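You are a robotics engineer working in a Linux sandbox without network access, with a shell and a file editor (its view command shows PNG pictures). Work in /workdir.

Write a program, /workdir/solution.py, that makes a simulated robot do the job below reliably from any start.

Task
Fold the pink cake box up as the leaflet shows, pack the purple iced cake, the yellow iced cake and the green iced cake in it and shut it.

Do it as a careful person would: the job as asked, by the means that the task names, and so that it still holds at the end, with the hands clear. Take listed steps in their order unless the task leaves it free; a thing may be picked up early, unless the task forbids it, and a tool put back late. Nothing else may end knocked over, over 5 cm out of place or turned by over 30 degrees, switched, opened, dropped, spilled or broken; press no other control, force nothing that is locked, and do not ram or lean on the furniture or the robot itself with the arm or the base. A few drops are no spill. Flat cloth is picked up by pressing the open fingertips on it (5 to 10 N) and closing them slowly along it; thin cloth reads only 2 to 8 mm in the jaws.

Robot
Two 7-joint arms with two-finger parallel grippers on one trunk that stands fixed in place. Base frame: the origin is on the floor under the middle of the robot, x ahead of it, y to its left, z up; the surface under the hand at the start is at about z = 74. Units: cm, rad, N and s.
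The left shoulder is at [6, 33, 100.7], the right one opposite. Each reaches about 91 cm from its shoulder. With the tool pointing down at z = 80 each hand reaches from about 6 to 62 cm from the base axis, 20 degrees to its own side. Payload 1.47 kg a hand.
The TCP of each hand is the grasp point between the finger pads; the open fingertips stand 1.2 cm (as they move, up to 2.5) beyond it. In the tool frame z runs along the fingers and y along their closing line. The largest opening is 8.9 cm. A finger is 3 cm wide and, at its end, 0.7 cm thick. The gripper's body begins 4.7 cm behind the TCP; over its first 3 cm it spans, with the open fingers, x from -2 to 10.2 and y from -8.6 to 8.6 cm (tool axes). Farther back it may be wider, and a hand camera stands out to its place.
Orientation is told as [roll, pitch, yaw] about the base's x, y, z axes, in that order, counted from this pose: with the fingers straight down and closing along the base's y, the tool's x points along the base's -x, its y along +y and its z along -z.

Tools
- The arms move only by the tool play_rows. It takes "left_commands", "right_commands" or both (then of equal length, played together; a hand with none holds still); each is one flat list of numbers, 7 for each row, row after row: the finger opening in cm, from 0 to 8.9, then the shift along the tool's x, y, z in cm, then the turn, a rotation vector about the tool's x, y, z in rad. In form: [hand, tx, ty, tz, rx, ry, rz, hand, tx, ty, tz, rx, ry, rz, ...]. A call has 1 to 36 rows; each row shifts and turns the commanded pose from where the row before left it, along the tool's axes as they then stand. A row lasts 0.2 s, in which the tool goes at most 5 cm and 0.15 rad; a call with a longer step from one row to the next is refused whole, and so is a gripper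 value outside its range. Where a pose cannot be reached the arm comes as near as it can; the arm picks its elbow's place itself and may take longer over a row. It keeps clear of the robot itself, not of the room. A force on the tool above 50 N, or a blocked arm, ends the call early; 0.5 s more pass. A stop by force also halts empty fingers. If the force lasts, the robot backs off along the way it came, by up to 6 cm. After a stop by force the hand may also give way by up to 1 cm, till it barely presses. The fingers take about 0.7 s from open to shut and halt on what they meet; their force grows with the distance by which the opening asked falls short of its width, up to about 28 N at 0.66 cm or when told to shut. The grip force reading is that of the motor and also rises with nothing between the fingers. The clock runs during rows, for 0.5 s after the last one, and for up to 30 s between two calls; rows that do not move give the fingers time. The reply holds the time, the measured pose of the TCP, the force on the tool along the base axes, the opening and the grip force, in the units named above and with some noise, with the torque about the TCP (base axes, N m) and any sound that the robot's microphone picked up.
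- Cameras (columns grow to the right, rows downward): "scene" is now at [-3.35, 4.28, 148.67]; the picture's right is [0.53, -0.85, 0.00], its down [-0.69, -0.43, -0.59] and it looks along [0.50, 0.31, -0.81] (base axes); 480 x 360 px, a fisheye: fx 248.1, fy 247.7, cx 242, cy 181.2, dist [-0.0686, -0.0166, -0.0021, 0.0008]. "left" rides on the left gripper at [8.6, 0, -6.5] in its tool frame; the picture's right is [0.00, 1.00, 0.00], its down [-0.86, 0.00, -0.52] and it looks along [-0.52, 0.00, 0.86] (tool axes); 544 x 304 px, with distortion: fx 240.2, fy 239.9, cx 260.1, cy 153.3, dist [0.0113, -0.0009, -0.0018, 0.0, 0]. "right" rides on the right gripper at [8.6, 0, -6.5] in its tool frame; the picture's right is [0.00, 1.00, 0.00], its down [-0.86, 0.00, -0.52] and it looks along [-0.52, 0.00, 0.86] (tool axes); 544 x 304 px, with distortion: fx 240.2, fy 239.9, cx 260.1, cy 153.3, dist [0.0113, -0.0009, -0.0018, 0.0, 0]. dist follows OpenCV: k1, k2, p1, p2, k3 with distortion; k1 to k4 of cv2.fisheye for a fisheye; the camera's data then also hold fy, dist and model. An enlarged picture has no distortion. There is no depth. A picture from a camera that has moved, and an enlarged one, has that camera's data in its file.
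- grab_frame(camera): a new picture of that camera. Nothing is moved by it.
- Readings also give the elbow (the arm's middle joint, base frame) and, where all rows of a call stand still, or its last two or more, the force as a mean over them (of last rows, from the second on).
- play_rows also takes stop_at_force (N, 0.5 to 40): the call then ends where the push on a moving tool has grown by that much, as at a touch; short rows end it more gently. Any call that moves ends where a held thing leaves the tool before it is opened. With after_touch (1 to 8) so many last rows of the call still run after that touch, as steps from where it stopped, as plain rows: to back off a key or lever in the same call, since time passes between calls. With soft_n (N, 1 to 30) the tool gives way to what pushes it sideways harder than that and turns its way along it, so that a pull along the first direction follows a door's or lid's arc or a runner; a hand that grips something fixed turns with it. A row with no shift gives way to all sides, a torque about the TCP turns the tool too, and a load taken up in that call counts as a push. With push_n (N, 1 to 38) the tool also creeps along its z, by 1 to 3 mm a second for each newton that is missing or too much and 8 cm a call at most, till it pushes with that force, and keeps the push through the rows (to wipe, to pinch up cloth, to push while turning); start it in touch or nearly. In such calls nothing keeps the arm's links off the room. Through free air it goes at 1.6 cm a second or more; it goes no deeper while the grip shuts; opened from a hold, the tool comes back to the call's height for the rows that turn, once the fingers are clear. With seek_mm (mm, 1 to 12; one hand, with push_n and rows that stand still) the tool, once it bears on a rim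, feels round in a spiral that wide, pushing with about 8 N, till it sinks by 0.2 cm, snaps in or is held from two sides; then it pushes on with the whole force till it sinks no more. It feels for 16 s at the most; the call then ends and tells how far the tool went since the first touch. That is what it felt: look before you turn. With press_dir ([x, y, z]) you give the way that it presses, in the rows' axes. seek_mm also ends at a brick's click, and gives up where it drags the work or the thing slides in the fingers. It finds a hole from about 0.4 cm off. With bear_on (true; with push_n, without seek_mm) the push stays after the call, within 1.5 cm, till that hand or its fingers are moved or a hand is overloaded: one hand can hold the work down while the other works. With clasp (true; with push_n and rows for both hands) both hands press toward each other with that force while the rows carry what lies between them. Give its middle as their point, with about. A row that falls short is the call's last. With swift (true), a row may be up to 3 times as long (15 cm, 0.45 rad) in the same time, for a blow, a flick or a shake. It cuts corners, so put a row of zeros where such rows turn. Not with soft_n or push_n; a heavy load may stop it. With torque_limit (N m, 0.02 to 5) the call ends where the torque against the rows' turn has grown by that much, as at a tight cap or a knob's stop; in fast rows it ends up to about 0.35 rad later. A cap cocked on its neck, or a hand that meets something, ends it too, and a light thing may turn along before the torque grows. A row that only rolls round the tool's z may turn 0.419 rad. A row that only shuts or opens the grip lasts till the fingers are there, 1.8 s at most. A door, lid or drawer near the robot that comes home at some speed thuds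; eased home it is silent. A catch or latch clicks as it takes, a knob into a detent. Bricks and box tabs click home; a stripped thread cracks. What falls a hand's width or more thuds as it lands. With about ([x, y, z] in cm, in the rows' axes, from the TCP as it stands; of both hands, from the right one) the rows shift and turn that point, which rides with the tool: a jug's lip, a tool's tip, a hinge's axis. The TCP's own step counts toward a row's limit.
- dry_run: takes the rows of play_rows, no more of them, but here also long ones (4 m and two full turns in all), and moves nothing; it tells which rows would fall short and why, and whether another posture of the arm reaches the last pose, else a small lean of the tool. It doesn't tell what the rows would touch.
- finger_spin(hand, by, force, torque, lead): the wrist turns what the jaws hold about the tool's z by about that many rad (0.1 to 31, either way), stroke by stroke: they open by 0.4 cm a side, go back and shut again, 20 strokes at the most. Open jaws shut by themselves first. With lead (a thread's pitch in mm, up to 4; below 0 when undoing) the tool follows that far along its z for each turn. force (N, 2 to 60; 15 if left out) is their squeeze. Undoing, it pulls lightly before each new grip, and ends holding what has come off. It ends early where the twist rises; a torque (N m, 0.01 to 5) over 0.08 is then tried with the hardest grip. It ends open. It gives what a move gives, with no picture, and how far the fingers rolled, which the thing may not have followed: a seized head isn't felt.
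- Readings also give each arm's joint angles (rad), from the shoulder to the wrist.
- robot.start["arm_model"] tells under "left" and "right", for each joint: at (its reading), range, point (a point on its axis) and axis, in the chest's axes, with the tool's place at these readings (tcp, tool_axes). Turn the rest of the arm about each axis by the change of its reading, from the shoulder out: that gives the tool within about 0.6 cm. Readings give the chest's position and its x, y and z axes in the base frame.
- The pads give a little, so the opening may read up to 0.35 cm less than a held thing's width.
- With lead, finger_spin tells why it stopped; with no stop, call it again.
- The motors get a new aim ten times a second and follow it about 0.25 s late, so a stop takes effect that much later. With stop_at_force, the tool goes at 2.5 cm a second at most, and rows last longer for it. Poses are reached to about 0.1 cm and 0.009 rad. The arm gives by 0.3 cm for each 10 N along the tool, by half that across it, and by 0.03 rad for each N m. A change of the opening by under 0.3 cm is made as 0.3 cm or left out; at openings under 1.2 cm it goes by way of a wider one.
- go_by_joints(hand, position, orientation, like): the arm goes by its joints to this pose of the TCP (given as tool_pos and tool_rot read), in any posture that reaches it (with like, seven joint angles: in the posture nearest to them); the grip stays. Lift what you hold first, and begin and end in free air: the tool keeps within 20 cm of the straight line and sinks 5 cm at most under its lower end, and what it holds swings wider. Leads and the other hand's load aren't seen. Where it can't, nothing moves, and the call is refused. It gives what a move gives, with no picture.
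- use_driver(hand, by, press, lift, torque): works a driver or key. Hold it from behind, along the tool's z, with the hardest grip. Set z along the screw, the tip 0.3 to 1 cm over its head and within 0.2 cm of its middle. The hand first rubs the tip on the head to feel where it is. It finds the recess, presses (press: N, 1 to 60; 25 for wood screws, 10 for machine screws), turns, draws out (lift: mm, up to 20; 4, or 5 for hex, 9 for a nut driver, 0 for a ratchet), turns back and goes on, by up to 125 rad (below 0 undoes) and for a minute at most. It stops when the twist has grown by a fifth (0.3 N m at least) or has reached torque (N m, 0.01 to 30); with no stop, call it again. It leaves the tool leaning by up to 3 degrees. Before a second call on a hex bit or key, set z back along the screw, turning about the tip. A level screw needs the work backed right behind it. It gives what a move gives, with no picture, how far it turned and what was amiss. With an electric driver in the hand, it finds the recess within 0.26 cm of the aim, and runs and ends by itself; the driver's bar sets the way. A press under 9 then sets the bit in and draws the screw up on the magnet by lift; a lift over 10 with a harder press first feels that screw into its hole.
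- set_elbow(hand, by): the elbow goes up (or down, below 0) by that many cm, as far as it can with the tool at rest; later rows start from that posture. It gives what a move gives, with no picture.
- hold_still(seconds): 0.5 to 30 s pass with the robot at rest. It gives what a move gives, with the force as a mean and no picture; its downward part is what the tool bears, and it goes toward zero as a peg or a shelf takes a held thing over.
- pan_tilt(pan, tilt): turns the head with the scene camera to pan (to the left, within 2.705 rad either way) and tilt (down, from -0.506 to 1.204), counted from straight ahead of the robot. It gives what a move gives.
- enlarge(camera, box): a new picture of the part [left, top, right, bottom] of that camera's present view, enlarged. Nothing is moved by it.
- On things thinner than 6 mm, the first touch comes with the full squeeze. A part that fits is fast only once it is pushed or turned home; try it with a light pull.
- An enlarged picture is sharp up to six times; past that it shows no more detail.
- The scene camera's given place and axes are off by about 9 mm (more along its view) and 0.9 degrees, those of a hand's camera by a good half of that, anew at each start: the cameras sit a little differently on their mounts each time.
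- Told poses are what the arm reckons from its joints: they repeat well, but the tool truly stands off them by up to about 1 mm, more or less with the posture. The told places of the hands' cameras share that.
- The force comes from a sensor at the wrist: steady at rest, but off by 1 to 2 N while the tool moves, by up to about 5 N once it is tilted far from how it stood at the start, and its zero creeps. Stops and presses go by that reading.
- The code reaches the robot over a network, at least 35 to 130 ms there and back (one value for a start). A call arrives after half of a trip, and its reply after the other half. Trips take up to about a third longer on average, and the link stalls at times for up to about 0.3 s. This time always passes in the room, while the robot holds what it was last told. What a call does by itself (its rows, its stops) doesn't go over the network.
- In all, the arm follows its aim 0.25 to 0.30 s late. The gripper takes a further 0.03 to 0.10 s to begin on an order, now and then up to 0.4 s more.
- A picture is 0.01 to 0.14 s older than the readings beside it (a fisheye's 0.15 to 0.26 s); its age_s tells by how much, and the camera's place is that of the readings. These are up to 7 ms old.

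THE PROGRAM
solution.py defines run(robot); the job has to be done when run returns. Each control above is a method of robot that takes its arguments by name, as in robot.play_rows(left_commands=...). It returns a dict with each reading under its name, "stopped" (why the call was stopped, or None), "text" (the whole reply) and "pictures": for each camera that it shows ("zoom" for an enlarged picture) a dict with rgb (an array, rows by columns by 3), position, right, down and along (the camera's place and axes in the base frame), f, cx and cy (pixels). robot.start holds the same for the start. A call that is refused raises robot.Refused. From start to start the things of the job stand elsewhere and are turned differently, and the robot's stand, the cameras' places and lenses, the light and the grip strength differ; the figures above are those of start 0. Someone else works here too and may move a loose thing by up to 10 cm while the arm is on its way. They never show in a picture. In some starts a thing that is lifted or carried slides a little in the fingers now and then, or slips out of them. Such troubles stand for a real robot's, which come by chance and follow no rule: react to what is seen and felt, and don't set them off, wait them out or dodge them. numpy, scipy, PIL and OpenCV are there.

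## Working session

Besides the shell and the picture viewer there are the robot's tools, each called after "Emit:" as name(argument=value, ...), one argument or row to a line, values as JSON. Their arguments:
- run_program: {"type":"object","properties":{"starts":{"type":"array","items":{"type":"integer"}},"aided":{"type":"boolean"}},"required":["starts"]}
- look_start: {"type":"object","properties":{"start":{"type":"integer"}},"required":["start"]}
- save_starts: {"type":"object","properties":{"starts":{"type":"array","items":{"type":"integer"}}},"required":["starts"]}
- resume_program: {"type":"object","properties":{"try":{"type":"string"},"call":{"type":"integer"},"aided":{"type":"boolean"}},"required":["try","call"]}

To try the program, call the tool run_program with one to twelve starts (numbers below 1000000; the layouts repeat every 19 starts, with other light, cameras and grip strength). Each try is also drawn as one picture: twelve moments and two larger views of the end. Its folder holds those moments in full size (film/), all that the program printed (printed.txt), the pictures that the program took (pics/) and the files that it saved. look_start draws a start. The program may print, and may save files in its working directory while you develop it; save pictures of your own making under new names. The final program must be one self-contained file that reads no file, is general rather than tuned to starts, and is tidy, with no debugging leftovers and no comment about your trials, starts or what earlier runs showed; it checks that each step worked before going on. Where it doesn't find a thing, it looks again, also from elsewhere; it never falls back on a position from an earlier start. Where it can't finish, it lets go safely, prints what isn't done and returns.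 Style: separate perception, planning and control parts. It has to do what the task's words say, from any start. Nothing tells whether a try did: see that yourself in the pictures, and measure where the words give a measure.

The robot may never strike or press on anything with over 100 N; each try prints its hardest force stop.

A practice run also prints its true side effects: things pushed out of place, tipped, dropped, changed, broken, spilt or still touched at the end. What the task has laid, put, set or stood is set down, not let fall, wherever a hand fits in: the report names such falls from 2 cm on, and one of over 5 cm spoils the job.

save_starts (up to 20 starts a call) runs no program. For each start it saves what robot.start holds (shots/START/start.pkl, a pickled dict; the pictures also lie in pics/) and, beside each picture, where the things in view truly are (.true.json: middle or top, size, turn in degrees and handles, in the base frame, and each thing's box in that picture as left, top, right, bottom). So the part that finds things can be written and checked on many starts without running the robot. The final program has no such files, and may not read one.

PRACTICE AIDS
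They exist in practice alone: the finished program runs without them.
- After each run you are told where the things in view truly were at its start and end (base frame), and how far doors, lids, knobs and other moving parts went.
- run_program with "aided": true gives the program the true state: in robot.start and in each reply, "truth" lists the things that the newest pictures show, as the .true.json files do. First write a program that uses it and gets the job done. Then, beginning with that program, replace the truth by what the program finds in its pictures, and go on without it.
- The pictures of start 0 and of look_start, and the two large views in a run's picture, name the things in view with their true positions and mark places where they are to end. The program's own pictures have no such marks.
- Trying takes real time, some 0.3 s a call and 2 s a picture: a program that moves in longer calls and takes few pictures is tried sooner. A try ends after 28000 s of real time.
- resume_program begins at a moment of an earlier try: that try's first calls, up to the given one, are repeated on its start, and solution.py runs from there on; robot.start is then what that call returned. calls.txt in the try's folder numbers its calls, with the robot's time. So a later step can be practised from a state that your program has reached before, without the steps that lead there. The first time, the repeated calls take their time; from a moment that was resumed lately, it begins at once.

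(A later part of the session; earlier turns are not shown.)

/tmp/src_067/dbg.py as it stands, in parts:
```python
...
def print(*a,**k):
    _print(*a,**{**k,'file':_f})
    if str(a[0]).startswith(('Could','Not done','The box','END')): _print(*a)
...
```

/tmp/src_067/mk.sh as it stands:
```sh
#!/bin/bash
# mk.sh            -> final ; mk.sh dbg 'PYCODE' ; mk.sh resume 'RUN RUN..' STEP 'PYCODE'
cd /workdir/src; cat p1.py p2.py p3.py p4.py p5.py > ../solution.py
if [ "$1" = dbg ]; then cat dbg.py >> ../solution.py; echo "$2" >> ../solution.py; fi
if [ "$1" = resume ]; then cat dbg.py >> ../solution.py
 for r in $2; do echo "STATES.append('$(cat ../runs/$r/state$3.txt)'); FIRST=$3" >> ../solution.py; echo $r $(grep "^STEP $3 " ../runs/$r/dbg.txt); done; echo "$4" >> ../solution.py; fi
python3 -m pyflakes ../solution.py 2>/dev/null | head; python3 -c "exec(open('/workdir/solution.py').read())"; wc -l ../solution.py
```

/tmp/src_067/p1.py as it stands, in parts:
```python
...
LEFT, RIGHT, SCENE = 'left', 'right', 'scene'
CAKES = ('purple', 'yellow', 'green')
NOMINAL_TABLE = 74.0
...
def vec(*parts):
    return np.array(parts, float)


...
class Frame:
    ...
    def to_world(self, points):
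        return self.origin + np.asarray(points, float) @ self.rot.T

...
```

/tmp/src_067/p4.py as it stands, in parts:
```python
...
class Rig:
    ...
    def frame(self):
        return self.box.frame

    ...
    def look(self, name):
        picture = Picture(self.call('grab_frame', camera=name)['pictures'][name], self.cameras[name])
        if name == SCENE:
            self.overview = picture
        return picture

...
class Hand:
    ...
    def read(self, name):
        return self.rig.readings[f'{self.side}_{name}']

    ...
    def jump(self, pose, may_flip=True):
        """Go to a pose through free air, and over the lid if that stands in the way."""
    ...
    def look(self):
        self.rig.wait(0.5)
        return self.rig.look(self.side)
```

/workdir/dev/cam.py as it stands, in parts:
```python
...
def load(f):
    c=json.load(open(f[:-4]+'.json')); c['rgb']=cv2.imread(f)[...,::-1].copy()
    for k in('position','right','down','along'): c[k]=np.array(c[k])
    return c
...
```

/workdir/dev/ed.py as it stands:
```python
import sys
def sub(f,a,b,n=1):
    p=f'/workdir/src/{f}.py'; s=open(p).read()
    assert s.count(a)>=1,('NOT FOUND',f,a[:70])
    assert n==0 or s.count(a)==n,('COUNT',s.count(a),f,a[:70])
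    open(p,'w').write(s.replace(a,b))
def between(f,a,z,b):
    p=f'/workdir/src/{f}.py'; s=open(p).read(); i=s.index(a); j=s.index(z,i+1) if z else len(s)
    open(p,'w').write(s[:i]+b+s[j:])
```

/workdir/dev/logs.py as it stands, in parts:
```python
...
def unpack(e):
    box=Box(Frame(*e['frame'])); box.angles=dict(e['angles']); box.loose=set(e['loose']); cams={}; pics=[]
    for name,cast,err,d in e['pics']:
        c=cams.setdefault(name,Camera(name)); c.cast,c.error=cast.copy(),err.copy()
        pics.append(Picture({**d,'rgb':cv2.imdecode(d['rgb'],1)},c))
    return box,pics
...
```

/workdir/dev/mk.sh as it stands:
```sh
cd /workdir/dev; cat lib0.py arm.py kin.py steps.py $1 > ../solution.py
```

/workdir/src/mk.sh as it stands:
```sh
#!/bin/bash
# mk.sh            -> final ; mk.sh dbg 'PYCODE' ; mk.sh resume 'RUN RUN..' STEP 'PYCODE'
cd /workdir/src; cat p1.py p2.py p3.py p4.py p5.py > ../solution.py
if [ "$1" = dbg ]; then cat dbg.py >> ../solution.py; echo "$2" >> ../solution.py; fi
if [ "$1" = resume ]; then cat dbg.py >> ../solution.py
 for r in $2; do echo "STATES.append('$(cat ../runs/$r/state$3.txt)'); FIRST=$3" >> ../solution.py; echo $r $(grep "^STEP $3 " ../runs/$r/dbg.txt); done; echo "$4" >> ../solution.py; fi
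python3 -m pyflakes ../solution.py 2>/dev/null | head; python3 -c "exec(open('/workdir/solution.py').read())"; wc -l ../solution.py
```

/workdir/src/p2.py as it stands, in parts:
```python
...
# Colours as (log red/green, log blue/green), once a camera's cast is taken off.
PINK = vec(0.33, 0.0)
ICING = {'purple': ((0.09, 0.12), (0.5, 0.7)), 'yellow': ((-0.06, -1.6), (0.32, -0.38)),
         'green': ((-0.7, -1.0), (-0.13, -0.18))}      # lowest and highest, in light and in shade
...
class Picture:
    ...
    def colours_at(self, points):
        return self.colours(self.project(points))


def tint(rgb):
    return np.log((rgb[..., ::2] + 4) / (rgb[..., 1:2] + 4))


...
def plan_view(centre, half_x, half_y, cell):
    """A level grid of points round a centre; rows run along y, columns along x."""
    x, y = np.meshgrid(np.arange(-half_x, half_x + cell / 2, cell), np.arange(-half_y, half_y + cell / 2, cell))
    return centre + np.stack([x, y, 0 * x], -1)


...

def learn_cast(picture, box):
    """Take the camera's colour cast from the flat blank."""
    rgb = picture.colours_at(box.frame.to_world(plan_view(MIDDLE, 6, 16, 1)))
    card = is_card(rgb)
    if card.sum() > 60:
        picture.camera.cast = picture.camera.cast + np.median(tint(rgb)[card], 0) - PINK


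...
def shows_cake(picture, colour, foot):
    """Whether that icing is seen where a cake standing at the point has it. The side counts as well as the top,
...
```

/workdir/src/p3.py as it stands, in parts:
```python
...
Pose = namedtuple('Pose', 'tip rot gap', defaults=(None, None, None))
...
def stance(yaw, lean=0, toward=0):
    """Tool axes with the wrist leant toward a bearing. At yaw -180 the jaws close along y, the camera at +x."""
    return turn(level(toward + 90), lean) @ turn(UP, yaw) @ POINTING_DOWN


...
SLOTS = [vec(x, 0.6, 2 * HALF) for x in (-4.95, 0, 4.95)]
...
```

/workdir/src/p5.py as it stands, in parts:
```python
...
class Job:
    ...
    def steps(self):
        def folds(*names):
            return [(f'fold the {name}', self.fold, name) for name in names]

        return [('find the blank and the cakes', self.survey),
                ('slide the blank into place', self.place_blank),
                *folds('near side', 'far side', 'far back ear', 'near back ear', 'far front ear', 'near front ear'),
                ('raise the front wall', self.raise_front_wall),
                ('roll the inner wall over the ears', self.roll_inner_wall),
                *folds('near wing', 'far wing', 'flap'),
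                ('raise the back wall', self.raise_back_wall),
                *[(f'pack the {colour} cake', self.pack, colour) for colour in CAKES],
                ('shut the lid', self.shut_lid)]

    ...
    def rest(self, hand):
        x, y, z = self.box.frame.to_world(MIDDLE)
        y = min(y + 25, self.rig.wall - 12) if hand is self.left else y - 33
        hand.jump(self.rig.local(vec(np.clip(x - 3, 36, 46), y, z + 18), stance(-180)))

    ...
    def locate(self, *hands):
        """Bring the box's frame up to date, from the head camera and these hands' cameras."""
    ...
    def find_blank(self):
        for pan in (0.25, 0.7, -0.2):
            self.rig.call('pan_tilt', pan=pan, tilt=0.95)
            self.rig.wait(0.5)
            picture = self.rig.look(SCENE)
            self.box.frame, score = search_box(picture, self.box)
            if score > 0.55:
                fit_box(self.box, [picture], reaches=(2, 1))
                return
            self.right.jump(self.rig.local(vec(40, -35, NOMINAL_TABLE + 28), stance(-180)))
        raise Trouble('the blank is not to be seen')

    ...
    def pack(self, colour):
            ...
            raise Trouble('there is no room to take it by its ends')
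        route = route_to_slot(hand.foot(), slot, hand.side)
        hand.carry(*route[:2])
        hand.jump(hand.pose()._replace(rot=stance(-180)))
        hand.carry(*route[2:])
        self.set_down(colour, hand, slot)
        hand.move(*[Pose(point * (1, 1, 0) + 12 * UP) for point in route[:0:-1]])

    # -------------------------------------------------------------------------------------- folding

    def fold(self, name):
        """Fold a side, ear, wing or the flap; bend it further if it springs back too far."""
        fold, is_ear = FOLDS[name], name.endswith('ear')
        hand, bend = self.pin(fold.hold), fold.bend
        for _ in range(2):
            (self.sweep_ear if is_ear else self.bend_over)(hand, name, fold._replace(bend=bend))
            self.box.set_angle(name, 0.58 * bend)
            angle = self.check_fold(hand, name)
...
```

```bash
cd /workdir && cat > /tmp/e1.py <<'EOF'
exec(open('/workdir/dev/ed.py').read())
sub('p2',"PINK = vec(0.33, 0.0)\n","PINK, TABLE_BLUE = vec(0.33, 0.0), vec(-0.18, 0.225)\n")
sub('p2','''def learn_cast(picture, box):
    """Take the camera's colour cast from the flat blank."""
''','''def guess_cast(picture):
    """A first value for the camera's colour cast from the table, which is the bluest thing before the robot."""
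    rgb = picture.colours_at(plan_view(vec(50, 10, NOMINAL_TABLE), 20, 30, 1))
    shades = tint(rgb)[rgb.max(-1) > 30]
    if len(shades) > 200 and not picture.camera.cast.any():
        bluest = np.argsort(shades[:, 0] - shades[:, 1])[:len(shades) // 4]
        picture.camera.cast = np.median(shades[bluest], 0) - TABLE_BLUE


def learn_cast(picture, box):
    """Take the camera's colour cast from the flat blank."""
    guess_cast(picture)
''')
sub('p5',"""            picture = self.rig.look(SCENE)
            self.box.frame, score""","""            picture = self.rig.look(SCENE)
            guess_cast(picture)
            self.box.frame, score""")
EOF
python3 /tmp/e1.py && cat > /tmp/c1.py <<'EOF'
exec(open('/workdir/dev/logs.py').read())
import os
rows=[]
for f in sorted(glob.glob('/workdir/runs/06[0-9]*/log.pkl')):
    log=pickle.load(open(f,'rb')); cal=[e for e in log if e['kind']=='fit' and e['calibrate']]
    if len(cal)<2: continue
    e=cal[1]; box,pics=unpack(e); out=[]
    old={p.camera.name:p.camera.cast.copy() for p in pics}
    for p in pics: p.camera.cast=np.zeros(2)
    g={}
    for p in pics:
        guess_cast(p); g.setdefault(p.camera.name,p.camera.cast.copy()); learn_cast(p,box)
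    new={p.camera.name:p.camera.cast.copy() for p in pics}
    print(f.split('/')[3],*[f"{k[0]} old{old[k]} guess-new{g[k]-new[k]} new-old{new[k]-old[k]}" for k in old])
EOF
python3 /tmp/c1.py
```

```text
062_start10 l old[-0.03 -0.04] guess-new[-0.01  0.01] new-old[-0.  0.] s old[-0.06 -0.  ] guess-new[ 0.01 -0.  ] new-old[-0.  0.] r old[-0.04 -0.02] guess-new[-0.01  0.01] new-old[-0. -0.]
062_start17 l old[0.   0.01] guess-new[-0.02  0.01] new-old[-0.  0.] s old[ 0.01 -0.01] guess-new[ 0.01 -0.  ] new-old[0. 0.] r old[ 0.   -0.01] guess-new[0.   0.01] new-old[ 0. -0.]
062_start26 l old[ 0.03 -0.09] guess-new[-0.01  0.01] new-old[-0.  0.] s old[ 0.03 -0.07] guess-new[ 0.01 -0.  ] new-old[0. 0.] r old[ 0.03 -0.07] guess-new[-0.01  0.01] new-old[ 0. -0.]
062_start27 l old[ 0.   -0.08] guess-new[-0.02  0.02] new-old[-0.  0.] s old[ 0.03 -0.08] guess-new[ 0.01 -0.  ] new-old[0. 0.] r old[ 0.02 -0.05] guess-new[-0.02  0.01] new-old[ 0. -0.]
062_start30 l old[-0.01  0.04] guess-new[-0.02  0.01] new-old[-0.  0.] s old[-0.06  0.08] guess-new[ 0.01 -0.  ] new-old[-0.  0.] r old[-0.01  0.04] guess-new[ 0.01 -0.01] new-old[0. 0.]
062_start31 l old[-0.   -0.02] guess-new[-0.01  0.01] new-old[-0.  0.] s old[-0.03  0.01] guess-new[ 0. -0.] new-old[-0.  0.] r old[ 0.   -0.04] guess-new[-0.  0.] new-old[ 0. -0.]
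062_start32 l old[-0.02 -0.02] guess-new[-0.01  0.01] new-old[-0.  0.] s old[-0.01 -0.01] guess-new[0. 0.] new-old[-0.  0.] r old[0. 0.] guess-new[-0.02  0.  ] new-old[-0.26  0.12]
062_start33 l old[ 0.02 -0.07] guess-new[-0.    0.01] new-old[-0.  0.] s old[-0.03 -0.03] guess-new[ 0.01 -0.  ] new-old[0. 0.] r old[-0.11  0.03] guess-new[-0.01  0.  ] new-old[-0.  0.]
062_start34 l old[ 0.01 -0.05] guess-new[-0.01  0.01] new-old[-0.  0.] s old[ 0.08 -0.11] guess-new[0.01 0.  ] new-old[-0.  0.] r old[ 0.01 -0.06] guess-new[0. 0.] new-old[ 0. -0.]
062_start37 l old[ 0.01 -0.09] guess-new[0. 0.] new-old[0. 0.] s old[ 0.   -0.08] guess-new[ 0.02 -0.01] new-old[ 0. -0.] r old[ 0.01 -0.09] guess-new[ 0.01 -0.  ] new-old[ 0. -0.]
064_start19 l old[ 0.02 -0.05] guess-new[-0.    0.01] new-old[-0.  0.] s old[ 0.02 -0.06] guess-new[ 0.03 -0.01] new-old[0. 0.] r old[ 0.06 -0.07] guess-new[ 0.03 -0.01] new-old[ 0. -0.]
064_start20 l old[ 0.06 -0.03] guess-new[-0.01  0.01] new-old[-0.  0.] s old[-0.02  0.02] guess-new[-0.  0.] new-old[-0.  0.] r old[ 0.02 -0.01] guess-new[-0.02  0.01] new-old[ 0. -0.]
064_start21 l old[-0.01 -0.04] guess-new[0. 0.] new-old[0. 0.] s old[-0.02 -0.04] guess-new[ 0.02 -0.01] new-old[ 0. -0.] r old[-0.   -0.03] guess-new[0.01 0.  ] new-old[ 0. -0.]
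064_start22 l old[-0.09  0.07] guess-new[ 0. -0.] new-old[ 0. -0.] s old[-0.03  0.01] guess-new[ 0.02 -0.01] new-old[ 0. -0.] r old[-0.01  0.03] guess-new[ 0.01 -0.  ] new-old[0. 0.]
064_start23 l old[ 0.04 -0.05] guess-new[-0.01  0.01] new-old[-0.  0.] s old[ 0.01 -0.02] guess-new[ 0.01 -0.  ] new-old[0. 0.] r old[-0.01 -0.02] guess-new[-0.  0.] new-old[-0. -0.]
064_start24 l old[-0.01 -0.04] guess-new[0.03 0.  ] new-old[ 0. -0.] s old[-0.08  0.01] guess-new[ 0.01 -0.01] new-old[ 0. -0.] r old[-0.02 -0.02] guess-new[-0.  0.] new-old[-0. -0.]
064_start25 l old[ 0.03 -0.01] guess-new[-0.03  0.02] new-old[-0.  0.] s old[0.04 0.  ] guess-new[ 0.01 -0.01] new-old[-0. -0.] r old[-0.01 -0.  ] guess-new[-0.03  0.01] new-old[-0.  0.]
064_start28 l old[-0.01 -0.05] guess-new[-0.01  0.01] new-old[-0.  0.] s old[-0.02 -0.02] guess-new[0.01 0.01] new-old[-0.  0.] r old[-0.05 -0.03] guess-new[-0.01  0.01] new-old[-0. -0.]
064_start31 l old[-0.   -0.02] guess-new[-0.01  0.01] new-old[-0.  0.] s old[-0.03  0.01] guess-new[ 0. -0.] new-old[-0.  0.] r old[ 0.   -0.04] guess-new[-0.  0.] new-old[ 0. -0.]
064_start35 l old[ 0.05 -0.06] guess-new[-0.01  0.01] new-old[-0.  0.] s old[ 0.01 -0.01] guess-new[ 0.01 -0.  ] new-old[-0.  0.] r old[-0.02  0.01] guess-new[ 0.   -0.01] new-old[-0.  0.]
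067_start45 l old[-0.02 -0.01] guess-new[-0.01  0.01] new-old[-0.  0.] s old[-0.04  0.  ] guess-new[ 0.01 -0.  ] new-old[-0.  0.] r old[ 0.   -0.02] guess-new[-0.01  0.  ] new-old[-0. -0.]
067_start46 l old[0.02 0.01] guess-new[-0.02  0.01] new-old[-0.  0.] s old[ 0.01 -0.  ] guess-new[0. 0.] new-old[-0.  0.] r old[0.01 0.02] guess-new[-0.02  0.01] new-old[-0.  0.]
067_start48 l old[ 0.01 -0.01] guess-new[-0.01  0.01] new-old[-0.  0.] s old[ 0.02 -0.02] guess-new[ 0.01 -0.  ] new-old[-0.  0.] r old[ 0.   -0.01] guess-new[-0.01  0.01] new-old[-0. -0.]
067_start49 l old[ 0.11 -0.09] guess-new[-0.02  0.02] new-old[-0.  0.] s old[ 0.02 -0.04] guess-new[0.01 0.  ] new-old[-0.  0.] r old[ 0.04 -0.04] guess-new[ 0.   -0.01] new-old[ 0. -0.]
067_start50 l old[ 0.03 -0.04] guess-new[-0.01  0.02] new-old[-0.  0.] s old[ 0.   -0.02] guess-new[ 0.01 -0.01] new-old[0. 0.] r old[ 0.02 -0.02] guess-new[0. 0.] new-old[ 0. -0.]
067_start51 l old[-0.03 -0.  ] guess-new[-0.01  0.  ] new-old[-0.  0.] s old[-0.03  0.01] guess-new[0. 0.] new-old[-0.  0.] r old[-0.02  0.  ] guess-new[-0.01  0.  ] new-old[-0.  0.]
067_start52 l old[ 0.01 -0.05] guess-new[0. 0.] new-old[0. 0.] s old[-0.02 -0.04] guess-new[ 0.02 -0.  ] new-old[0. 0.] r old[ 0.01 -0.06] guess-new[ 0.01 -0.  ] new-old[ 0. -0.]
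067_start53 l old[ 0.03 -0.05] guess-new[-0.02  0.02] new-old[-0.  0.] s old[ 0.05 -0.06] guess-new[0.01 0.  ] new-old[-0.  0.] r old[ 0.04 -0.06] guess-new[-0.01  0.01] new-old[ 0. -0.]
067_start55 l old[-0.09  0.05] guess-new[-0.02  0.01] new-old[-0.  0.] s old[-0.07  0.04] guess-new[ 0.01 -0.01] new-old[ 0. -0.] r old[-0.05  0.01] guess-new[-0.  0.] new-old[-0.  0.]
067_start56 l old[-0.05 -0.03] guess-new[-0.02  0.01] new-old[-0.  0.] s old[-0.02 -0.04] guess-new[-0.  0.] new-old[-0.  0.] r old[ 0.02 -0.05] guess-new[-0.02  0.01] new-old[-0. -0.]
```

```bash
cd /workdir && cat > /tmp/e2.py <<'EOF'
exec(open('/workdir/dev/ed.py').read())
sub('p5',"""                ('shut the lid', self.shut_lid)]""","""                ('check the packing', self.check_packing),
                ('shut the lid', self.shut_lid)]""")
sub('p5',"""    # -------------------------------------------------------------------------------------- folding
""","""    def check_packing(self):
        self.rest(self.left)
        self.right.jump(Pose(vec(0, -8, 12), stance(-180)))
        picture, _ = self.locate(self.right)
        for colour, slot in zip(CAKES, SLOTS):
            if not shows_cake(picture, colour, self.box.frame.to_world(slot)):
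                self.pack(colour)

    # -------------------------------------------------------------------------------------- folding
""")
EOF
python3 /tmp/e2.py && cat src/p3.py
```

```text
# ======================================================================================================
# Planning
# ======================================================================================================

# A hand's pose: the point between the fingertips, the tool's axes and the opening. None means "as before".
Pose = namedtuple('Pose', 'tip rot gap', defaults=(None, None, None))
STAY = Pose()
POINTING_DOWN = np.diag([-1.0, 1.0, -1.0])
CAMERA_PLACE, CAMERA_AXIS = vec(8.6, 0, -6.5), vec(-0.52, 0, 0.854)
WRIST = 24.7            # from the TCP back to the wrist
REACH = 69.5            # from the shoulder to the wrist


def stance(yaw, lean=0, toward=0):
    """Tool axes with the wrist leant toward a bearing. At yaw -180 the jaws close along y, the camera at +x."""
    return turn(level(toward + 90), lean) @ turn(UP, yaw) @ POINTING_DOWN


def tip_length(gap):
    """How far the fingertips stand beyond the TCP."""
    return np.sqrt(30.25 - (gap / 2 - 0.92) ** 2) - 2.96


def wrist(pose):
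    return pose.tip - (tip_length(pose.gap) + WRIST) * pose.rot[:, 2]


def within_reach(pose, shoulder):
    """The pose, leant about its tip toward the shoulder as far as the arm's length asks."""
    for _ in range(4):
        stretch = wrist(pose) - shoulder
        axis = np.cross(pose.rot[:, 2], stretch) / norm(stretch) * max(0, norm(stretch) - REACH) / WRIST
        pose = pose._replace(rot=Rotation.from_rotvec(axis).as_matrix() @ pose.rot)
    return pose


def trace(start, ways, step, swing):
    """Cut the straight lines through some poses into rows."""
    path = []
    for way in ways:
        end = Pose(*[old if new is None else new for old, new in zip(start, way)])
        shift, opening = end.tip - start.tip, end.gap - start.gap
        twist = Rotation.from_matrix(start.rot.T @ end.rot).as_rotvec()
        count = int(max(norm(shift) / step, norm(twist) / swing, abs(opening) / 2.5)) + 1
        path += [Pose(start.tip + t * shift, start.rot @ Rotation.from_rotvec(t * twist).as_matrix(),
                      start.gap + t * opening) for t in np.arange(1, count + 1) / count]
        start = end
    return path


class Arm:
    """An arm's kinematics, for choosing postures with the elbow up and the joints off their limits."""

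    def __init__(self, start, side):
        model, chest, axes = start['arm_model'][side], vec(*start['chest position']), vec(*start['chest axes'])
        self.zero, (self.lowest, self.highest) = vec(*model['at']), vec(*model['range']).T
        self.points, self.axes = chest + model['point'] @ axes, model['axis'] @ axes
        self.tcp, self.rot = chest + model['tcp'] @ axes, (model['tool_axes'] @ axes).T
        self.shoulder = self.points[0]

    def forward(self, joints):
        turns = Rotation.from_rotvec(self.axes * (joints - self.zero)[:, None]).as_matrix()
        rot, shift, points, axes = np.eye(3), np.zeros(3), np.zeros((7, 3)), np.zeros((7, 3))
        for i in range(7):
            points[i], axes[i] = rot @ self.points[i] + shift, rot @ self.axes[i]
            rot = rot @ turns[i]
            shift = points[i] - rot @ self.points[i]
        return rot @ self.tcp + shift, rot @ self.rot, points, axes

    def swivel(self, joints):
        shoulder, _, _, elbow, wrist = self.forward(joints)[2][:5]
        along = (wrist - shoulder) / norm(wrist - shoulder)
        top = UP - along * along[2]
        return np.arctan2((elbow - shoulder) @ np.cross(top, along), (elbow - shoulder) @ top)

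    def solve(self, tcp, rot, swivel, joints):
        for _ in range(30):
            at, axes_at, points, axes = self.forward(joints)
            now = self.swivel(joints)
            error = np.r_[(tcp - at) / 30, Rotation.from_matrix(rot @ axes_at.T).as_rotvec(), swivel - now]
            if np.abs(error).max() < 1e-3:
                return wrap(joints, -np.pi, 2 * np.pi)
            swivel_slope = [(self.swivel(joints + 1e-4 * step) - now) / 1e-4 for step in np.eye(7)[:4]] + [0] * 3
            slope = np.vstack([np.cross(axes, at - points).T / 30, axes.T, swivel_slope])
            change = slope.T @ np.linalg.solve(slope @ slope.T + 1e-4 * np.eye(7), error)
            joints = joints + change * min(1, 0.5 / np.abs(change).max())
        return None

    def posture(self, tcp, rot, present, wall, may_flip):
        x, y, _ = tcp - WRIST * rot[:, 2] - self.shoulder
        best = (np.inf, None)
        for swivel in (0, -20, 20, -40):
            for bend in ((0, 0.9), (0, -0.7), (1.4, 0.7), (-1.4, 0.7)):
                if best[0] < abs(swivel) / 40:
                    continue
                guess = vec(np.arctan2(y, x) * self.axes[0, 2], 0.4, 0, 1.9, *bend, 0)
                joints = self.solve(tcp, rot, np.radians(swivel), guess)
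                margin = 0 if joints is None else np.minimum(joints - self.lowest, self.highest - joints).min()
                if margin > 0.05 and (may_flip or joints[5] > 0):
                    cost = (abs(swivel) / 40 + 6 * max(0, 0.5 - margin) + 0.1 * np.abs(joints - present).sum()
                            + 0.3 * abs(joints[4]) + 3 * max(0, 0.4 - abs(joints[5]))
                            + max(0, self.forward(joints)[2][2:, 1].max() + 12 - wall))
                    best = min(best, (cost, joints), key=lambda option: option[0])
        return best[1]


def passing_height(box, start, end):
    """How high a fingertip has to go between two points (box frame): over a raised lid that is near its way."""
    corners = box.frame.to_local(np.concatenate([slab[0] for slab in box.slabs().values()]))
    near = norm((np.linspace(start, end, 12)[:, None] - corners)[..., :2]).min(0) < 11
    top = corners[near, 2].max(initial=0)
    return top + 6 if top > 10 else 0


def view_pose(target, bearing, height, shoulder):
    """A pose whose camera looks at the target from that bearing, or from as near to it as the arm reaches."""
    rot, camera = stance(bearing - 180), target + height * (UP + 0.6 * level(bearing))
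    stretch = camera - rot @ (CAMERA_PLACE + WRIST * UP) - shoulder
    camera = camera - stretch * (1, 1, 0) * max(0, 1 - (REACH - 3.5) / norm(stretch))
    rot = Rotation.from_rotvec(np.cross(rot @ CAMERA_AXIS, (target - camera) / norm(target - camera))).as_matrix() @ rot
    return Pose(camera - rot @ (CAMERA_PLACE - tip_length(8.9) * UP), rot, 8.9)


# ------------------------------------------------------------------------------ laying out the table

def work_frame(table, height):
    """Where the box is folded: in reach of both hands, with room for them all round."""
    y = min(table.left - 47, max(8, table.right + 28))
    x = max(table.front + 15, min(47, table.far - 28, 54 - 0.6 * y))
    return Frame(x, y, height)


def slide_path(start, goal, table):
    """The frames that the blank goes through: it shifts to the goal early, while it turns about its middle."""
    swing, first, last = wrap(goal.yaw - start.yaw), start.to_world(MIDDLE), goal.to_world(MIDDLE)
    frames = [start]
    for t in np.linspace(0, 1, int(max(abs(swing) / 3, norm(last - first) / 0.4)) + 3)[1:]:
        yaw = start.yaw + t * swing
        frame = Frame(*(first + min(1, 2.5 * t) * (last - first) - turn(UP, yaw) @ MIDDLE), yaw)
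        frame.origin[0] -= max(0, frame.to_world(BLANK)[:, 0].max() + 2 - table.far)
        frames.append(frame)
    return frames


def first_stroke(frames):
    """As many of the frames as the hands can take the blank through before they step round or creep off it."""
    travel = np.cumsum([before.distance(after) for before, after in zip(frames, frames[1:])])
    return frames[:np.searchsorted(travel, travel[-1] / np.ceil(travel[-1] / 22)) + 2]


def slide_spots(frames, wall):
    """Where on the blank the left and the right fingertip press to take it through these frames: on opposite
    outer panels, as nearly side by side as can be."""
    pairs = vec(((0, 25), (0, -13.7)), ((10.9, 8.7), (-10.9, -9)), ((-10.9, 8.7), (10.9, -9)), ((11.2, 0), (-11.2, 0)))
    pairs = np.pad(np.vstack([pairs, pairs[:, ::-1]]), ((0, 0), (0, 0), (0, 1)))

    def merit(pair):
        left, right = np.transpose([frame.to_world(pair)[:, 1] for frame in frames])
        return (left - right).min() / norm(pair[0] - pair[1]) - max(0, left.max() + 14 - wall)

    return dict(zip((LEFT, RIGHT), max(pairs, key=merit)))


def slide_poses(frames, spot, shoulder):
    """A fingertip's poses on that spot, in the world. It turns with the blank, and ends a little beyond the goal
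    because it creeps on the card."""
    farthest = max(frames, key=lambda frame: norm(frame.to_world(spot) - shoulder))
    upright = Pose(farthest.to_world(spot), stance(farthest.yaw - frames[len(frames) // 2].yaw - 180), 0)
    rot = farthest.rot.T @ within_reach(upright, shoulder).rot
    spot = spot + np.clip(12 * rot[:, 2], -1, 1) * (1, 1, 0)
    poses = [Pose(frame.to_world(spot), frame.rot @ rot, 0) for frame in frames]
    last_step = poses[-1].tip - poses[-2].tip
    return poses + [Pose(poses[-1].tip + 0.6 * last_step / (norm(last_step) + 1e-6), poses[-1].rot, 0)]


def out_of_the_way(points, frames, margin=0.0):
    """Which points lie clear of the sliding blank, and of the hands that fold it in its last frame."""
    x, y, _ = frames[-1].to_local(points).T
    clear = (y > 32.5 + margin) | ((y < -20 - margin) & (np.abs(x) > 7 + margin))
    bearings = np.transpose([level(bearing) for bearing in range(0, 360, 10)])
    for frame in frames:
        clear &= (frame.to_local(points) @ bearings - (BLANK @ bearings).max(0)).max(-1) > 3.8 + margin
    return clear


# --------------------------------------------------------------------------------- carrying the cakes

SLOTS = [vec(x, 0.6, 2 * HALF) for x in (-4.95, 0, 4.95)]
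CARRY, OVER_WALL = 3.0, WALL + 0.9      # heights of a carried cake's foot


class Grasp(namedtuple('Grasp', 'yaw lean lengthwise')):
    """A way to hold a cake: by its ends or by its sides, with the hand leant away from its camera."""

    @property
    def shut(self):
        return 5.4 if self.lengthwise else 3.75

    @property
    def height(self):
        return max(0.6, 0.3 + 1.5 * abs(sin(self.lean)))

    @property
    def fits_tray(self):
        return self.lengthwise and not self.lean

    def at(self, foot):
        return Pose(foot + self.height * UP, stance(self.yaw, self.lean, self.yaw), self.shut + 2.6)


class Surroundings:
    """What a hand at a cake has to keep clear of, in the world: wall, leaflet, the other cakes and raised panels."""
    BODY = vec(*[(x, y * side, -7.2) for x, y in ((10.2, 1.6), (2, 8.6), (-2, 8.6)) for side in (-1, 1)], (-6, 0, -15))

    def __init__(self, table, shoulder, box, cakes):
        self.table, self.shoulder, self.cakes = table, shoulder, vec(*[cake.centre for cake in cakes])
        edges = np.vstack([np.vstack(np.linspace(face, np.roll(face, 1, 0), 12)) for face, _ in box.slabs().values()])
        heights = edges[:, 2] - box.frame.origin[2]
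        self.low, self.high = edges[heights > 1], edges[heights > 6]

    def room(self, pose):
        def distance(parts, points):
            return norm((parts[:, None] - points)[..., :2]).min(initial=np.inf)

        corners = vec(*[(x, y * (pose.gap / 2 + 0.8), 0) for x in (-1.5, 1.5) for y in (-1, 1)])
        fingers, body = pose.tip + corners @ pose.rot.T, pose.tip + self.BODY @ pose.rot.T
        stretch = wrist(pose) + CARRY * UP - self.shoulder
        forearm = wrist(pose) - 7.6 * stretch / norm(stretch)
        return min(self.table.wall - body[:, 1].max(), self.table.wall - 10.5 - forearm[1],
                   self.table.far - body[:, 0].max(), REACH + 1 - norm(stretch), distance(fingers, self.cakes) - 3,
                   distance(fingers, self.low), distance(body, self.high) - 1.5)

    def grasp(self, cake):
        """Take the cake by its ends with an upright hand if there is room for that."""
        def merit(grasp):
            return (min(self.room(grasp.at(cake.centre)), 1.5) + 0.7 * grasp.lengthwise - abs(grasp.lean) / 40
                    - abs(grasp.yaw + 180) / 1000)

        forearm = heading(*(cake.centre - self.shoulder)[:2])
        bearings = [wrap(cake.yaw + 90 * quarter) for quarter in range(4)]
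        return max((Grasp(bearing - 180, lean, bool(quarter % 2)) for quarter, bearing in enumerate(bearings)
                    for lean in (0, -12, 12, 24, 36) if abs(wrap(bearing - forearm)) < 150), key=merit)

    def parking_spot(self, cake, grasp, frames):
        """The nearest free spot on this hand's side of the box, from which the cake can go straight to the tray."""
        spots = self.table.free_spots(6)
        spots = spots[out_of_the_way(spots, frames, 1.5) & (frames[-1].to_local(spots)[:, 1] * self.shoulder[1] > 0)]
        for spot in spots[np.argsort(norm(spots - cake.centre))]:
            if norm(spot - self.cakes).min() > 8 and self.room(grasp.at(spot)) > 1:
                later = self.grasp(cake._replace(centre=spot))
                if later.fits_tray and self.room(later.at(spot)) > 1.7:
                    return spot
        raise Trouble('there is no free spot for a cake')


def route_to_slot(start, slot, side):
    """Way points of a cake's foot (box frame): low over the table, round the raised lid, then over the wall.
    The hand has room to turn at the second one."""
    if side == LEFT:
        lane = np.clip(start[1], 30, 35)
        approach = [(start[0], lane, start[2]), (15.5, lane, CARRY), (15.5, slot[1] + 3, CARRY),
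                    (12.5, slot[1], OVER_WALL)]
    else:
        approach = [(start[0], -16, start[2]), (slot[0], -16, CARRY), (slot[0], -11.5, OVER_WALL)]
    return vec(*approach, (*slot[:2], OVER_WALL))


# ------------------------------------------------------------------------------------ folding strokes

# One hand holds the box down while the other folds: which hand, where, how it stands and how it pulls.
Hold = namedtuple('Hold', 'side spot rot pull')
FLOOR_FAR = Hold(LEFT, vec(2, 0, 0), stance(-180, 45, 60), vec(5, 0))
FLOOR_NEAR = Hold(RIGHT, vec(-1, 0, 0), stance(-30, 45, -120), vec(-5, 0))
FLOOR_BACK = Hold(LEFT, vec(0, 2.5, 0), stance(-180, 38, 90), vec(0, 0))
LID_FAR = Hold(RIGHT, vec(2, 17.5, 0), stance(-180, 45, -80), vec(5, 0))
LID_NEAR = Hold(RIGHT, vec(-2, 17.5, 0), stance(-180, 45, -100), vec(-5, 0))
LID_BACK = Hold(RIGHT, vec(0, 12.5, 0), stance(-180, 42, -90), vec(0, -4))

# A crease keeps half of its bend, and a little more if it is held there for some seconds. The flap is left
# short of square, so that it bears on the inner wall and keeps the lid shut.
Fold = namedtuple('Fold', 'hold yaw bend dwell least')
FOLDS = {
    'near side': Fold(FLOOR_FAR, -270, 151, 8, 84),
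    'far side': Fold(FLOOR_NEAR, -90, 148, 8, 84),
    'far back ear': Fold(FLOOR_NEAR, -90, 150, 8, 70),
    'near back ear': Fold(FLOOR_NEAR, -90, 150, 8, 70),
    'far front ear': Fold(FLOOR_BACK, -270, 153, 8, 70),
    'near front ear': Fold(FLOOR_BACK, -270, 153, 8, 70),
    'near wing': Fold(LID_FAR, -90, 153, 8, 84),
    'far wing': Fold(LID_NEAR, -90, 153, 8, 84),
    'flap': Fold(LID_BACK, -180, 120, 0.5, 50),
}


class Lever:
    """Poses in which the pad of the outer finger works on a panel that turns about a level hinge."""
    GAP = 3.0

    def __init__(self, name, yaw, length=None):
        panel = PANELS[name]
        self.hinge, self.outward = panel.hinge, panel.outward
        self.length = length or ((panel.outline - panel.hinge) @ panel.outward).max()
        self.rot = stance(yaw, 10, heading(*panel.outward[:2]))
        self.pad = self.rot[:, 1] * np.sign(self.rot[:, 1] @ self.outward) * self.GAP / 2

    def at(self, out, up):
        return Pose(self.hinge + out * self.outward + up * UP - self.pad, self.rot, self.GAP)

    def place(self, pose):
        point = pose.tip + self.pad - self.hinge
        return vec(point @ self.outward, point[2])

    def under_edge(self, angle, depth=0.9, shortening=0):
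        out, up = (self.length - shortening) * ray(angle)
        return self.at(out + 0.18 * depth, max(up - depth, 0.2))

    def on_face(self, angle):
        return self.at(*((self.length - 0.9) * ray(angle) + 0.15 * ray(angle - 90) + (0, HALF)))


def ear_pose(name, yaw, angle, gap=0, up=0):
    """The shut fingers against the outer face of an ear that stands at that angle. They rise a little on the way,
    so that the ear's end does not catch on the floor."""
    mirror = np.sign(PANELS[name].hinge)
    along, face = mirror * level(90 + angle), mirror * level(angle)
    lean, upright = np.interp(angle, (45, 90), (8, 0)), stance(yaw)
    finger = 1.5 * abs(face @ upright[:, 0]) + (1.15 + 0.016 * lean) * abs(face @ upright[:, 1])
    tip = mirror * (HALF_WIDTH, 6.4, 0) + 3.4 * along + (HALF + gap + finger) * face + (0.8 + up - 0.018 * lean) * UP
    return Pose(tip, stance(yaw, lean, 90 - 90 * mirror[0]), 0)


# The front wall is rolled in the plane x = 0; points are (y, z) from its foot.

def jaws(outer, inner):
    """The pose that puts the two fingertips at these points."""
    y, z = (outer + inner) / 2
    return Pose(vec(0, y - HALF_DEPTH, z), stance(-180, heading(*(inner - outer)), -90), norm(inner - outer))


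def on_inner_wall(wall, roll, distance, lean=0):
    """Where the inner fingertip bears on the inner wall, rolled that far from a front wall at that angle."""
    chain = WALL * ray(180 - wall) + 0.65 * ray(180 - wall - min(0.8 * roll, 88)) + distance * ray(180 - wall - roll)
    return chain + (0, HALF) + (HALF + 0.65 * max(0, sin(wall + roll + lean))) * ray(270 - wall - roll)


def one_finger(point, lean):
    return jaws(point - 4.4 * ray(lean), point)


def pushing_over():
    """The inner fingertip stands the front wall up and tips the inner wall over the ears."""
    stages = [(wall, wall / 8, 58) for wall in (45, 60, 75, 90)] + [(91, 35, 58), (91, 60, 52), (91, 85, 40),
                                                                    (90, 110, 25)]
    return [one_finger(vec(-11, 12), 55), one_finger(vec(-11, 5.2), 58),
            *[one_finger(on_inner_wall(wall, roll, 2.9, lean), lean) for wall, roll, lean in stages]]


def regaining_wall():
    """The outer pad stands up a wall that was rolled and has sprung back."""
    outer = [vec(-4.5, 9), vec(-4.5, 1), vec(-2.4, 1.2), vec(-1.2, 1.9), vec(-0.5, 2.4), vec(-HALF, 2.6)]
    return [jaws(point, point + 7.2 * ray(25)) for point in outer] + [straddle(89, 110, 2.6, 3.2)]


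def straddle(wall, roll, height, distance):
    return jaws(vec(0, HALF) + height * ray(180 - wall) + HALF * ray(270 - wall), on_inner_wall(wall, roll, distance))


def squeeze(gap, height):
    return jaws(vec(-HALF, height), vec(gap - HALF, height))


# The lid is worked in the same plane; points are (y, z) in the box frame.

def on_lid(wall, lid, distance, off=HALF):
    return vec(HALF_DEPTH, HALF) + WALL * ray(wall) + distance * ray(wall + lid) + off * ray(wall + lid - 90)


def lifting_flap(angle):
    """The jaws hold the flap and have raised the lid's end to that angle."""
    lean = 0.42 * angle
    return Pose(vec(0, *(on_lid(0.8 * angle, 0.27 * angle, LID, 0) + 1.47 * ray(90 + lean))), stance(-180, lean, -90))


def pushing_lid(wall, lid, distance=10.4):
    """The shut fingers behind the lid: as a ramp under its end at first, then with their tip on its face."""
    lean = np.interp(wall + lid, (15, 60), (28, 45))
    if wall + lid + lean < 90:
        tip = on_lid(wall, lid, LID + HALF) - 0.9 * ray(180 - lean) - (LID + HALF - distance) * ray(90 - lean)
    else:
        tip = on_lid(wall, lid, distance) + 0.65 * ray(-lean) * np.sign(sin(wall + lid + lean))
    return Pose(vec(0, *tip), stance(-180, lean, 90), 0)


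def swinging_lid(bent):
    """The stroke that stands the back wall up and then takes the lid to 60 degrees. A lid that has been bent
    before gives way sooner than the wall does, so it is pushed near its hinge and drawn forward."""
    if bent:
        stages = [(45, 25, 3.2), (65, 35, 2), (90, 45, 1.5), (90, 52, 2), (90, 58, 3), (90, 60, 6.7)]
    else:
        stages = [(38, 5), *[(wall, wall / 8) for wall in range(45, 91, 5)],
                  *[(90, lid, np.interp(lid, (15, 60), (10.4, 6.7))) for lid in range(15, 61, 5)]]
    return [pushing_lid(*stage) for stage in stages]


def guiding_flap(lid, flap, distance, gap=0):
    """The shut fingers bend the flap in, with the back wall upright and the lid at that angle."""
    angle = 90 + lid + flap
    point = on_lid(90, lid, LID, 0) + distance * ray(angle) + (HALF + gap) * ray(angle - 90)
    return Pose(vec(0, *(point - 0.65 * ray(55))), stance(-180, 55, -90), 0)
```

```bash
cd /workdir && cp src/p*.py /tmp/ && src/mk.sh dbg 'TRIES=6; VERBOSE=False'
```

```text
1860 ../solution.py
```

Emit:
run_program(
  starts=[32,46,55,57,58,59,60,61,62,63,66,73],
  aided=true,
)

```text
start 32: the program ran to its end; ended at 1079 s after 648 calls; force stops 0; side effects: none; picture: runs/068_start32/film.png
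truly, at the start (base frame, cm): pink cake box middle [41.3, 20.3, 74.1], turned -64.0 degrees; purple iced cake middle [33.2, 47.2, 75.2], turned -1.0 degrees; pink cake box inside top [41.5, 20.3, 74.3], turned -64.0 degrees; yellow iced cake middle [45.8, 44.2, 75.2], turned -77.0 degrees; green iced cake middle [39.3, -2.4, 75.2], turned 12.0 degrees; pink cake box left side middle [36.5, 30.0, 74.1], turned to 0.0 degrees (shut 90.0, open 0.0); pink cake box left front ear middle [28.4, 25.9, 74.1], turned to -0.0 degrees (shut 90.0, open 0.0); pink cake box left back ear middle [44.4, 33.8, 74.1], turned to 0.0 degrees (shut 90.0, open 0.0); pink cake box right side middle [46.1, 10.6, 74.1], turned to 0.0 degrees (shut 90.0, open 0.0); pink cake box right front ear middle [38.0, 6.6, 74.1], turned to -0.0 degrees (shut 90.0, open 0.0); pink cake box front wall middle [33.4, 16.3, 74.1], turned to -0.0 degrees (shut 90.0, open 0.0); pink cake box wall top middle [31.2, 15.2, 74.1], turned to -0.0 degrees (shut 90.0, open 0.0); pink cake box right back ear middle [54.0, 14.5, 74.1], turned to 0.0 degrees (shut 90.0, open 0.0); pink cake box inner wall middle [29.0, 14.2, 74.1], turned to 0.0 degrees (shut 90.0, open 0.0); pink cake box left lid wing middle [52.5, 36.8, 74.1], turned to 0.0 degrees (shut 90.0, open 0.0); pink cake box back wall middle [49.2, 24.2, 74.1], turned to -0.0 degrees (shut 90.0, open 0.0)
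truly, at the end (base frame, cm): pink cake box middle [43.5, 7.8, 74.1], turned -4.0 degrees; purple iced cake middle [38.5, 8.6, 75.5], turned 87.0 degrees; pink cake box inside top [43.5, 8.0, 74.3], turned -4.0 degrees; yellow iced cake middle [43.4, 8.3, 75.5], turned -91.0 degrees; green iced cake middle [48.4, 8.0, 75.5], turned 86.0 degrees; napkin middle [53.0, -29.4, 75.9], its own corners [[51.6, -32.1, 74.0], [42.5, -27.7, 74.1], [51.8, -20.9, 74.6], [65.9, -36.5, 74.1]], 24% lying open; pink cake box wall top middle [43.1, 1.5, 78.5], turned to 81.7 degrees (shut 90.0, open 0.0); pink cake box front wall middle [43.1, 1.1, 76.3], turned to 89.4 degrees (shut 90.0, open 0.0); pink cake box inner wall middle [43.1, 1.8, 76.4], turned to 97.3 degrees (shut 90.0, open 0.0); pink cake box lid flap middle [43.1, 2.3, 76.6], turned to 85.9 degrees (shut 90.0, open 0.0); pink cake box left front ear middle [37.2, 1.9, 76.3], turned to 89.6 degrees (shut 90.0, open 0.0); pink cake box right front ear middle [49.0, 1.1, 76.3], turned to 89.6 degrees (shut 90.0, open 0.0); pink cake box back wall middle [44.0, 14.6, 76.3], turned to 87.1 degrees (shut 90.0, open 0.0); pink cake box left back ear middle [37.8, 14.5, 76.3], turned to 89.4 degrees (shut 90.0, open 0.0); pink cake box right back ear middle [50.1, 13.7, 76.2], turned to 89.4 degrees (shut 90.0, open 0.0); pink cake box lid middle [43.6, 8.5, 78.4], turned to 93.6 degrees (shut 90.0, open 0.0)
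truly, parts that move: pink cake box left side turns from 90 (shut) to 0 (open) degrees: 0 at the start, 0 to 158.1 on the way, 90.5 at the end; pink cake box left front ear turns from 90 (shut) to 0 (open) degrees: -0 at the start, -70.5 to 147 on the way, 89.6 at the end; pink cake box left back ear turns from 90 (shut) to 0 (open) degrees: 0 at the start, -70.4 to 144.6 on the way, 89.4 at the end; pink cake box right side turns from 90 (shut) to 0 (open) degrees: 0 at the start, -0.1 to 158.3 on the way, 90.9 at the end; pink cake box right front ear turns from 90 (shut) to 0 (open) degrees: -0 at the start, -70.9 to 147.8 on the way, 89.6 at the end; pink cake box front wall turns from 90 (shut) to 0 (open) degrees: -0 at the start, -0 to 90.6 on the way, 89.4 at the end; pink cake box wall top turns from 90 (shut) to 0 (open) degrees: -0 at the start, -0.1 to 98.5 on the way, 81.7 at the end; pink cake box right back ear turns from 90 (shut) to 0 (open) degrees: 0 at the start, -70.8 to 144.2 on the way, 89.4 at the end
The box is folded, packed and shut.
END [648 1079s] real 1099

start 46: the program ran to its end; ended at 1036 s after 617 calls; force stops 0; side effects: none; picture: runs/068_start46/film.png
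truly, at the start (base frame, cm): pink cake box middle [51.7, 14.4, 74.1], turned -103.0 degrees; purple iced cake middle [44.5, 38.2, 75.2], turned -76.0 degrees; pink cake box inside top [51.9, 14.3, 74.3], turned -103.0 degrees; yellow iced cake middle [59.1, 35.2, 75.2], turned -174.0 degrees; green iced cake middle [45.9, -7.0, 75.2], turned 127.0 degrees; pink cake box right side middle [49.3, 3.8, 74.1], turned to 0.0 degrees (shut 90.0, open 0.0); pink cake box right front ear middle [40.5, 5.8, 74.1], turned to -0.0 degrees (shut 90.0, open 0.0); pink cake box right back ear middle [57.9, 1.9, 74.1], turned to 0.0 degrees (shut 90.0, open 0.0); pink cake box left front ear middle [45.3, 26.9, 74.1], turned to -0.0 degrees (shut 90.0, open 0.0); pink cake box front wall middle [43.1, 16.3, 74.1], turned to -0.0 degrees (shut 90.0, open 0.0); pink cake box wall top middle [40.7, 16.9, 74.1], turned to -0.0 degrees (shut 90.0, open 0.0); pink cake box back wall middle [60.3, 12.4, 74.1], turned to -0.0 degrees (shut 90.0, open 0.0); pink cake box inner wall middle [38.3, 17.4, 74.1], turned to -0.0 degrees (shut 90.0, open 0.0); pink cake box right lid wing middle [66.5, 1.0, 74.2], turned to 0.0 degrees (shut 90.0, open 0.0); pink cake box left side middle [54.1, 24.9, 74.1], turned to 0.0 degrees (shut 90.0, open 0.0); pink cake box lid middle [68.4, 10.6, 74.2], turned to 0.0 degrees (shut 90.0, open 0.0)
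truly, at the end (base frame, cm): pink cake box middle [47.2, 2.5, 74.1], turned -5.0 degrees; purple iced cake middle [42.3, 3.6, 75.5], turned -94.0 degrees; pink cake box inside top [47.2, 2.7, 74.3], turned -5.0 degrees; yellow iced cake middle [47.3, 3.3, 75.5], turned -96.0 degrees; green iced cake middle [52.1, 2.8, 75.5], turned 86.0 degrees; napkin middle [58.0, -34.4, 75.9], its own corners [[56.6, -37.1, 74.0], [47.5, -32.7, 74.1], [56.8, -25.9, 74.6], [70.9, -41.5, 74.1]], 24% lying open; pink cake box wall top middle [46.6, -3.8, 78.5], turned to 81.0 degrees (shut 90.0, open 0.0); pink cake box front wall middle [46.6, -4.1, 76.3], turned to 89.4 degrees (shut 90.0, open 0.0); pink cake box inner wall middle [46.6, -3.4, 76.4], turned to 98.0 degrees (shut 90.0, open 0.0); pink cake box lid flap middle [46.7, -3.0, 77.0], turned to 87.3 degrees (shut 90.0, open 0.0); pink cake box left front ear middle [40.7, -3.3, 76.3], turned to 89.6 degrees (shut 90.0, open 0.0); pink cake box right front ear middle [52.5, -4.3, 76.3], turned to 89.6 degrees (shut 90.0, open 0.0); pink cake box left back ear middle [41.5, 9.4, 76.3], turned to 89.4 degrees (shut 90.0, open 0.0); pink cake box back wall middle [47.7, 9.3, 76.3], turned to 87.0 degrees (shut 90.0, open 0.0); pink cake box right back ear middle [53.9, 8.3, 76.3], turned to 89.3 degrees (shut 90.0, open 0.0); pink cake box lid middle [47.2, 3.3, 78.6], turned to 92.0 degrees (shut 90.0, open 0.0)
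truly, parts that move: pink cake box right side turns from 90 (shut) to 0 (open) degrees: 0 at the start, -0.2 to 158 on the way, 90.3 at the end; pink cake box right front ear turns from 90 (shut) to 0 (open) degrees: -0 at the start, -69.9 to 149 on the way, 89.6 at the end; pink cake box right back ear turns from 90 (shut) to 0 (open) degrees: 0 at the start, -69.9 to 142.8 on the way, 89.3 at the end; pink cake box left front ear turns from 90 (shut) to 0 (open) degrees: -0 at the start, -72 to 149 on the way, 89.6 at the end; pink cake box front wall turns from 90 (shut) to 0 (open) degrees: -0 at the start, -0 to 90.7 on the way, 89.4 at the end; pink cake box wall top turns from 90 (shut) to 0 (open) degrees: -0 at the start, -0 to 98.8 on the way, 81 at the end; pink cake box back wall turns from 90 (shut) to 0 (open) degrees: -0 at the start, -0.2 to 90.6 on the way, 87 at the end; pink cake box inner wall turns from 90 (shut) to 0 (open) degrees: -0 at the start, -0 to 109 on the way, 98 at the end
The box is folded, packed and shut.
END [617 1036s] real 1142

start 55: the program ran to its end; ended at 1157 s after 712 calls; force stops 1, the hardest at 50 N; side effects: none; picture: runs/068_start55/film.png
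truly, at the start (base frame, cm): pink cake box middle [44.8, 14.5, 74.1], turned -73.0 degrees; purple iced cake middle [43.5, 38.5, 75.2], turned -122.0 degrees; pink cake box inside top [45.0, 14.6, 74.3], turned -73.0 degrees; yellow iced cake middle [35.3, 37.5, 75.2], turned -172.0 degrees; green iced cake middle [54.4, -7.1, 75.2], turned -18.0 degrees; pink cake box right side middle [48.0, 4.2, 74.1], turned to 0.0 degrees (shut 90.0, open 0.0); pink cake box right front ear middle [39.4, 1.5, 74.1], turned to -0.0 degrees (shut 90.0, open 0.0); pink cake box left front ear middle [33.0, 22.2, 74.1], turned to -0.0 degrees (shut 90.0, open 0.0); pink cake box left side middle [41.6, 24.8, 74.1], turned to 0.0 degrees (shut 90.0, open 0.0); pink cake box right back ear middle [56.4, 6.8, 74.1], turned to 0.0 degrees (shut 90.0, open 0.0); pink cake box front wall middle [36.4, 11.9, 74.1], turned to -0.0 degrees (shut 90.0, open 0.0); pink cake box wall top middle [34.0, 11.2, 74.1], turned to -0.0 degrees (shut 90.0, open 0.0); pink cake box inner wall middle [31.7, 10.5, 74.1], turned to 0.0 degrees (shut 90.0, open 0.0); pink cake box back wall middle [53.3, 17.1, 74.1], turned to -0.0 degrees (shut 90.0, open 0.0); pink cake box left back ear middle [50.0, 27.4, 74.1], turned to 0.0 degrees (shut 90.0, open 0.0); pink cake box right lid wing middle [64.3, 10.3, 74.1], turned to 0.0 degrees (shut 90.0, open 0.0)
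truly, at the end (base frame, cm): pink cake box middle [46.7, 2.7, 74.1], turned -2.0 degrees; purple iced cake middle [41.8, 3.6, 75.5], turned -92.0 degrees; pink cake box inside top [46.7, 2.9, 74.3], turned -2.0 degrees; yellow iced cake middle [46.9, 3.4, 75.5], turned -92.0 degrees; napkin middle [53.1, -34.4, 75.9], its own corners [[51.6, -37.1, 74.0], [42.6, -32.7, 74.1], [51.8, -25.9, 74.6], [65.9, -41.5, 74.1]], 24% lying open; pink cake box wall top middle [46.4, -3.7, 78.5], turned to 81.2 degrees (shut 90.0, open 0.0); pink cake box front wall middle [46.4, -4.0, 76.3], turned to 89.4 degrees (shut 90.0, open 0.0); pink cake box inner wall middle [46.4, -3.3, 76.4], turned to 97.7 degrees (shut 90.0, open 0.0); pink cake box lid flap middle [46.5, -2.8, 76.7], turned to 86.4 degrees (shut 90.0, open 0.0); pink cake box right front ear middle [52.4, -3.9, 76.3], turned to 89.6 degrees (shut 90.0, open 0.0); pink cake box back wall middle [47.0, 9.4, 76.3], turned to 87.0 degrees (shut 90.0, open 0.0); pink cake box left back ear middle [40.8, 9.3, 76.3], turned to 89.4 degrees (shut 90.0, open 0.0); pink cake box right back ear middle [53.1, 8.8, 76.3], turned to 89.4 degrees (shut 90.0, open 0.0); pink cake box lid middle [46.7, 3.4, 78.4], turned to 93.1 degrees (shut 90.0, open 0.0); pink cake box left side middle [38.1, 3.0, 76.3], turned to 90.5 degrees (shut 90.0, open 0.0); pink cake box left lid wing middle [38.5, 3.5, 76.8], turned to 91.0 degrees (shut 90.0, open 0.0)
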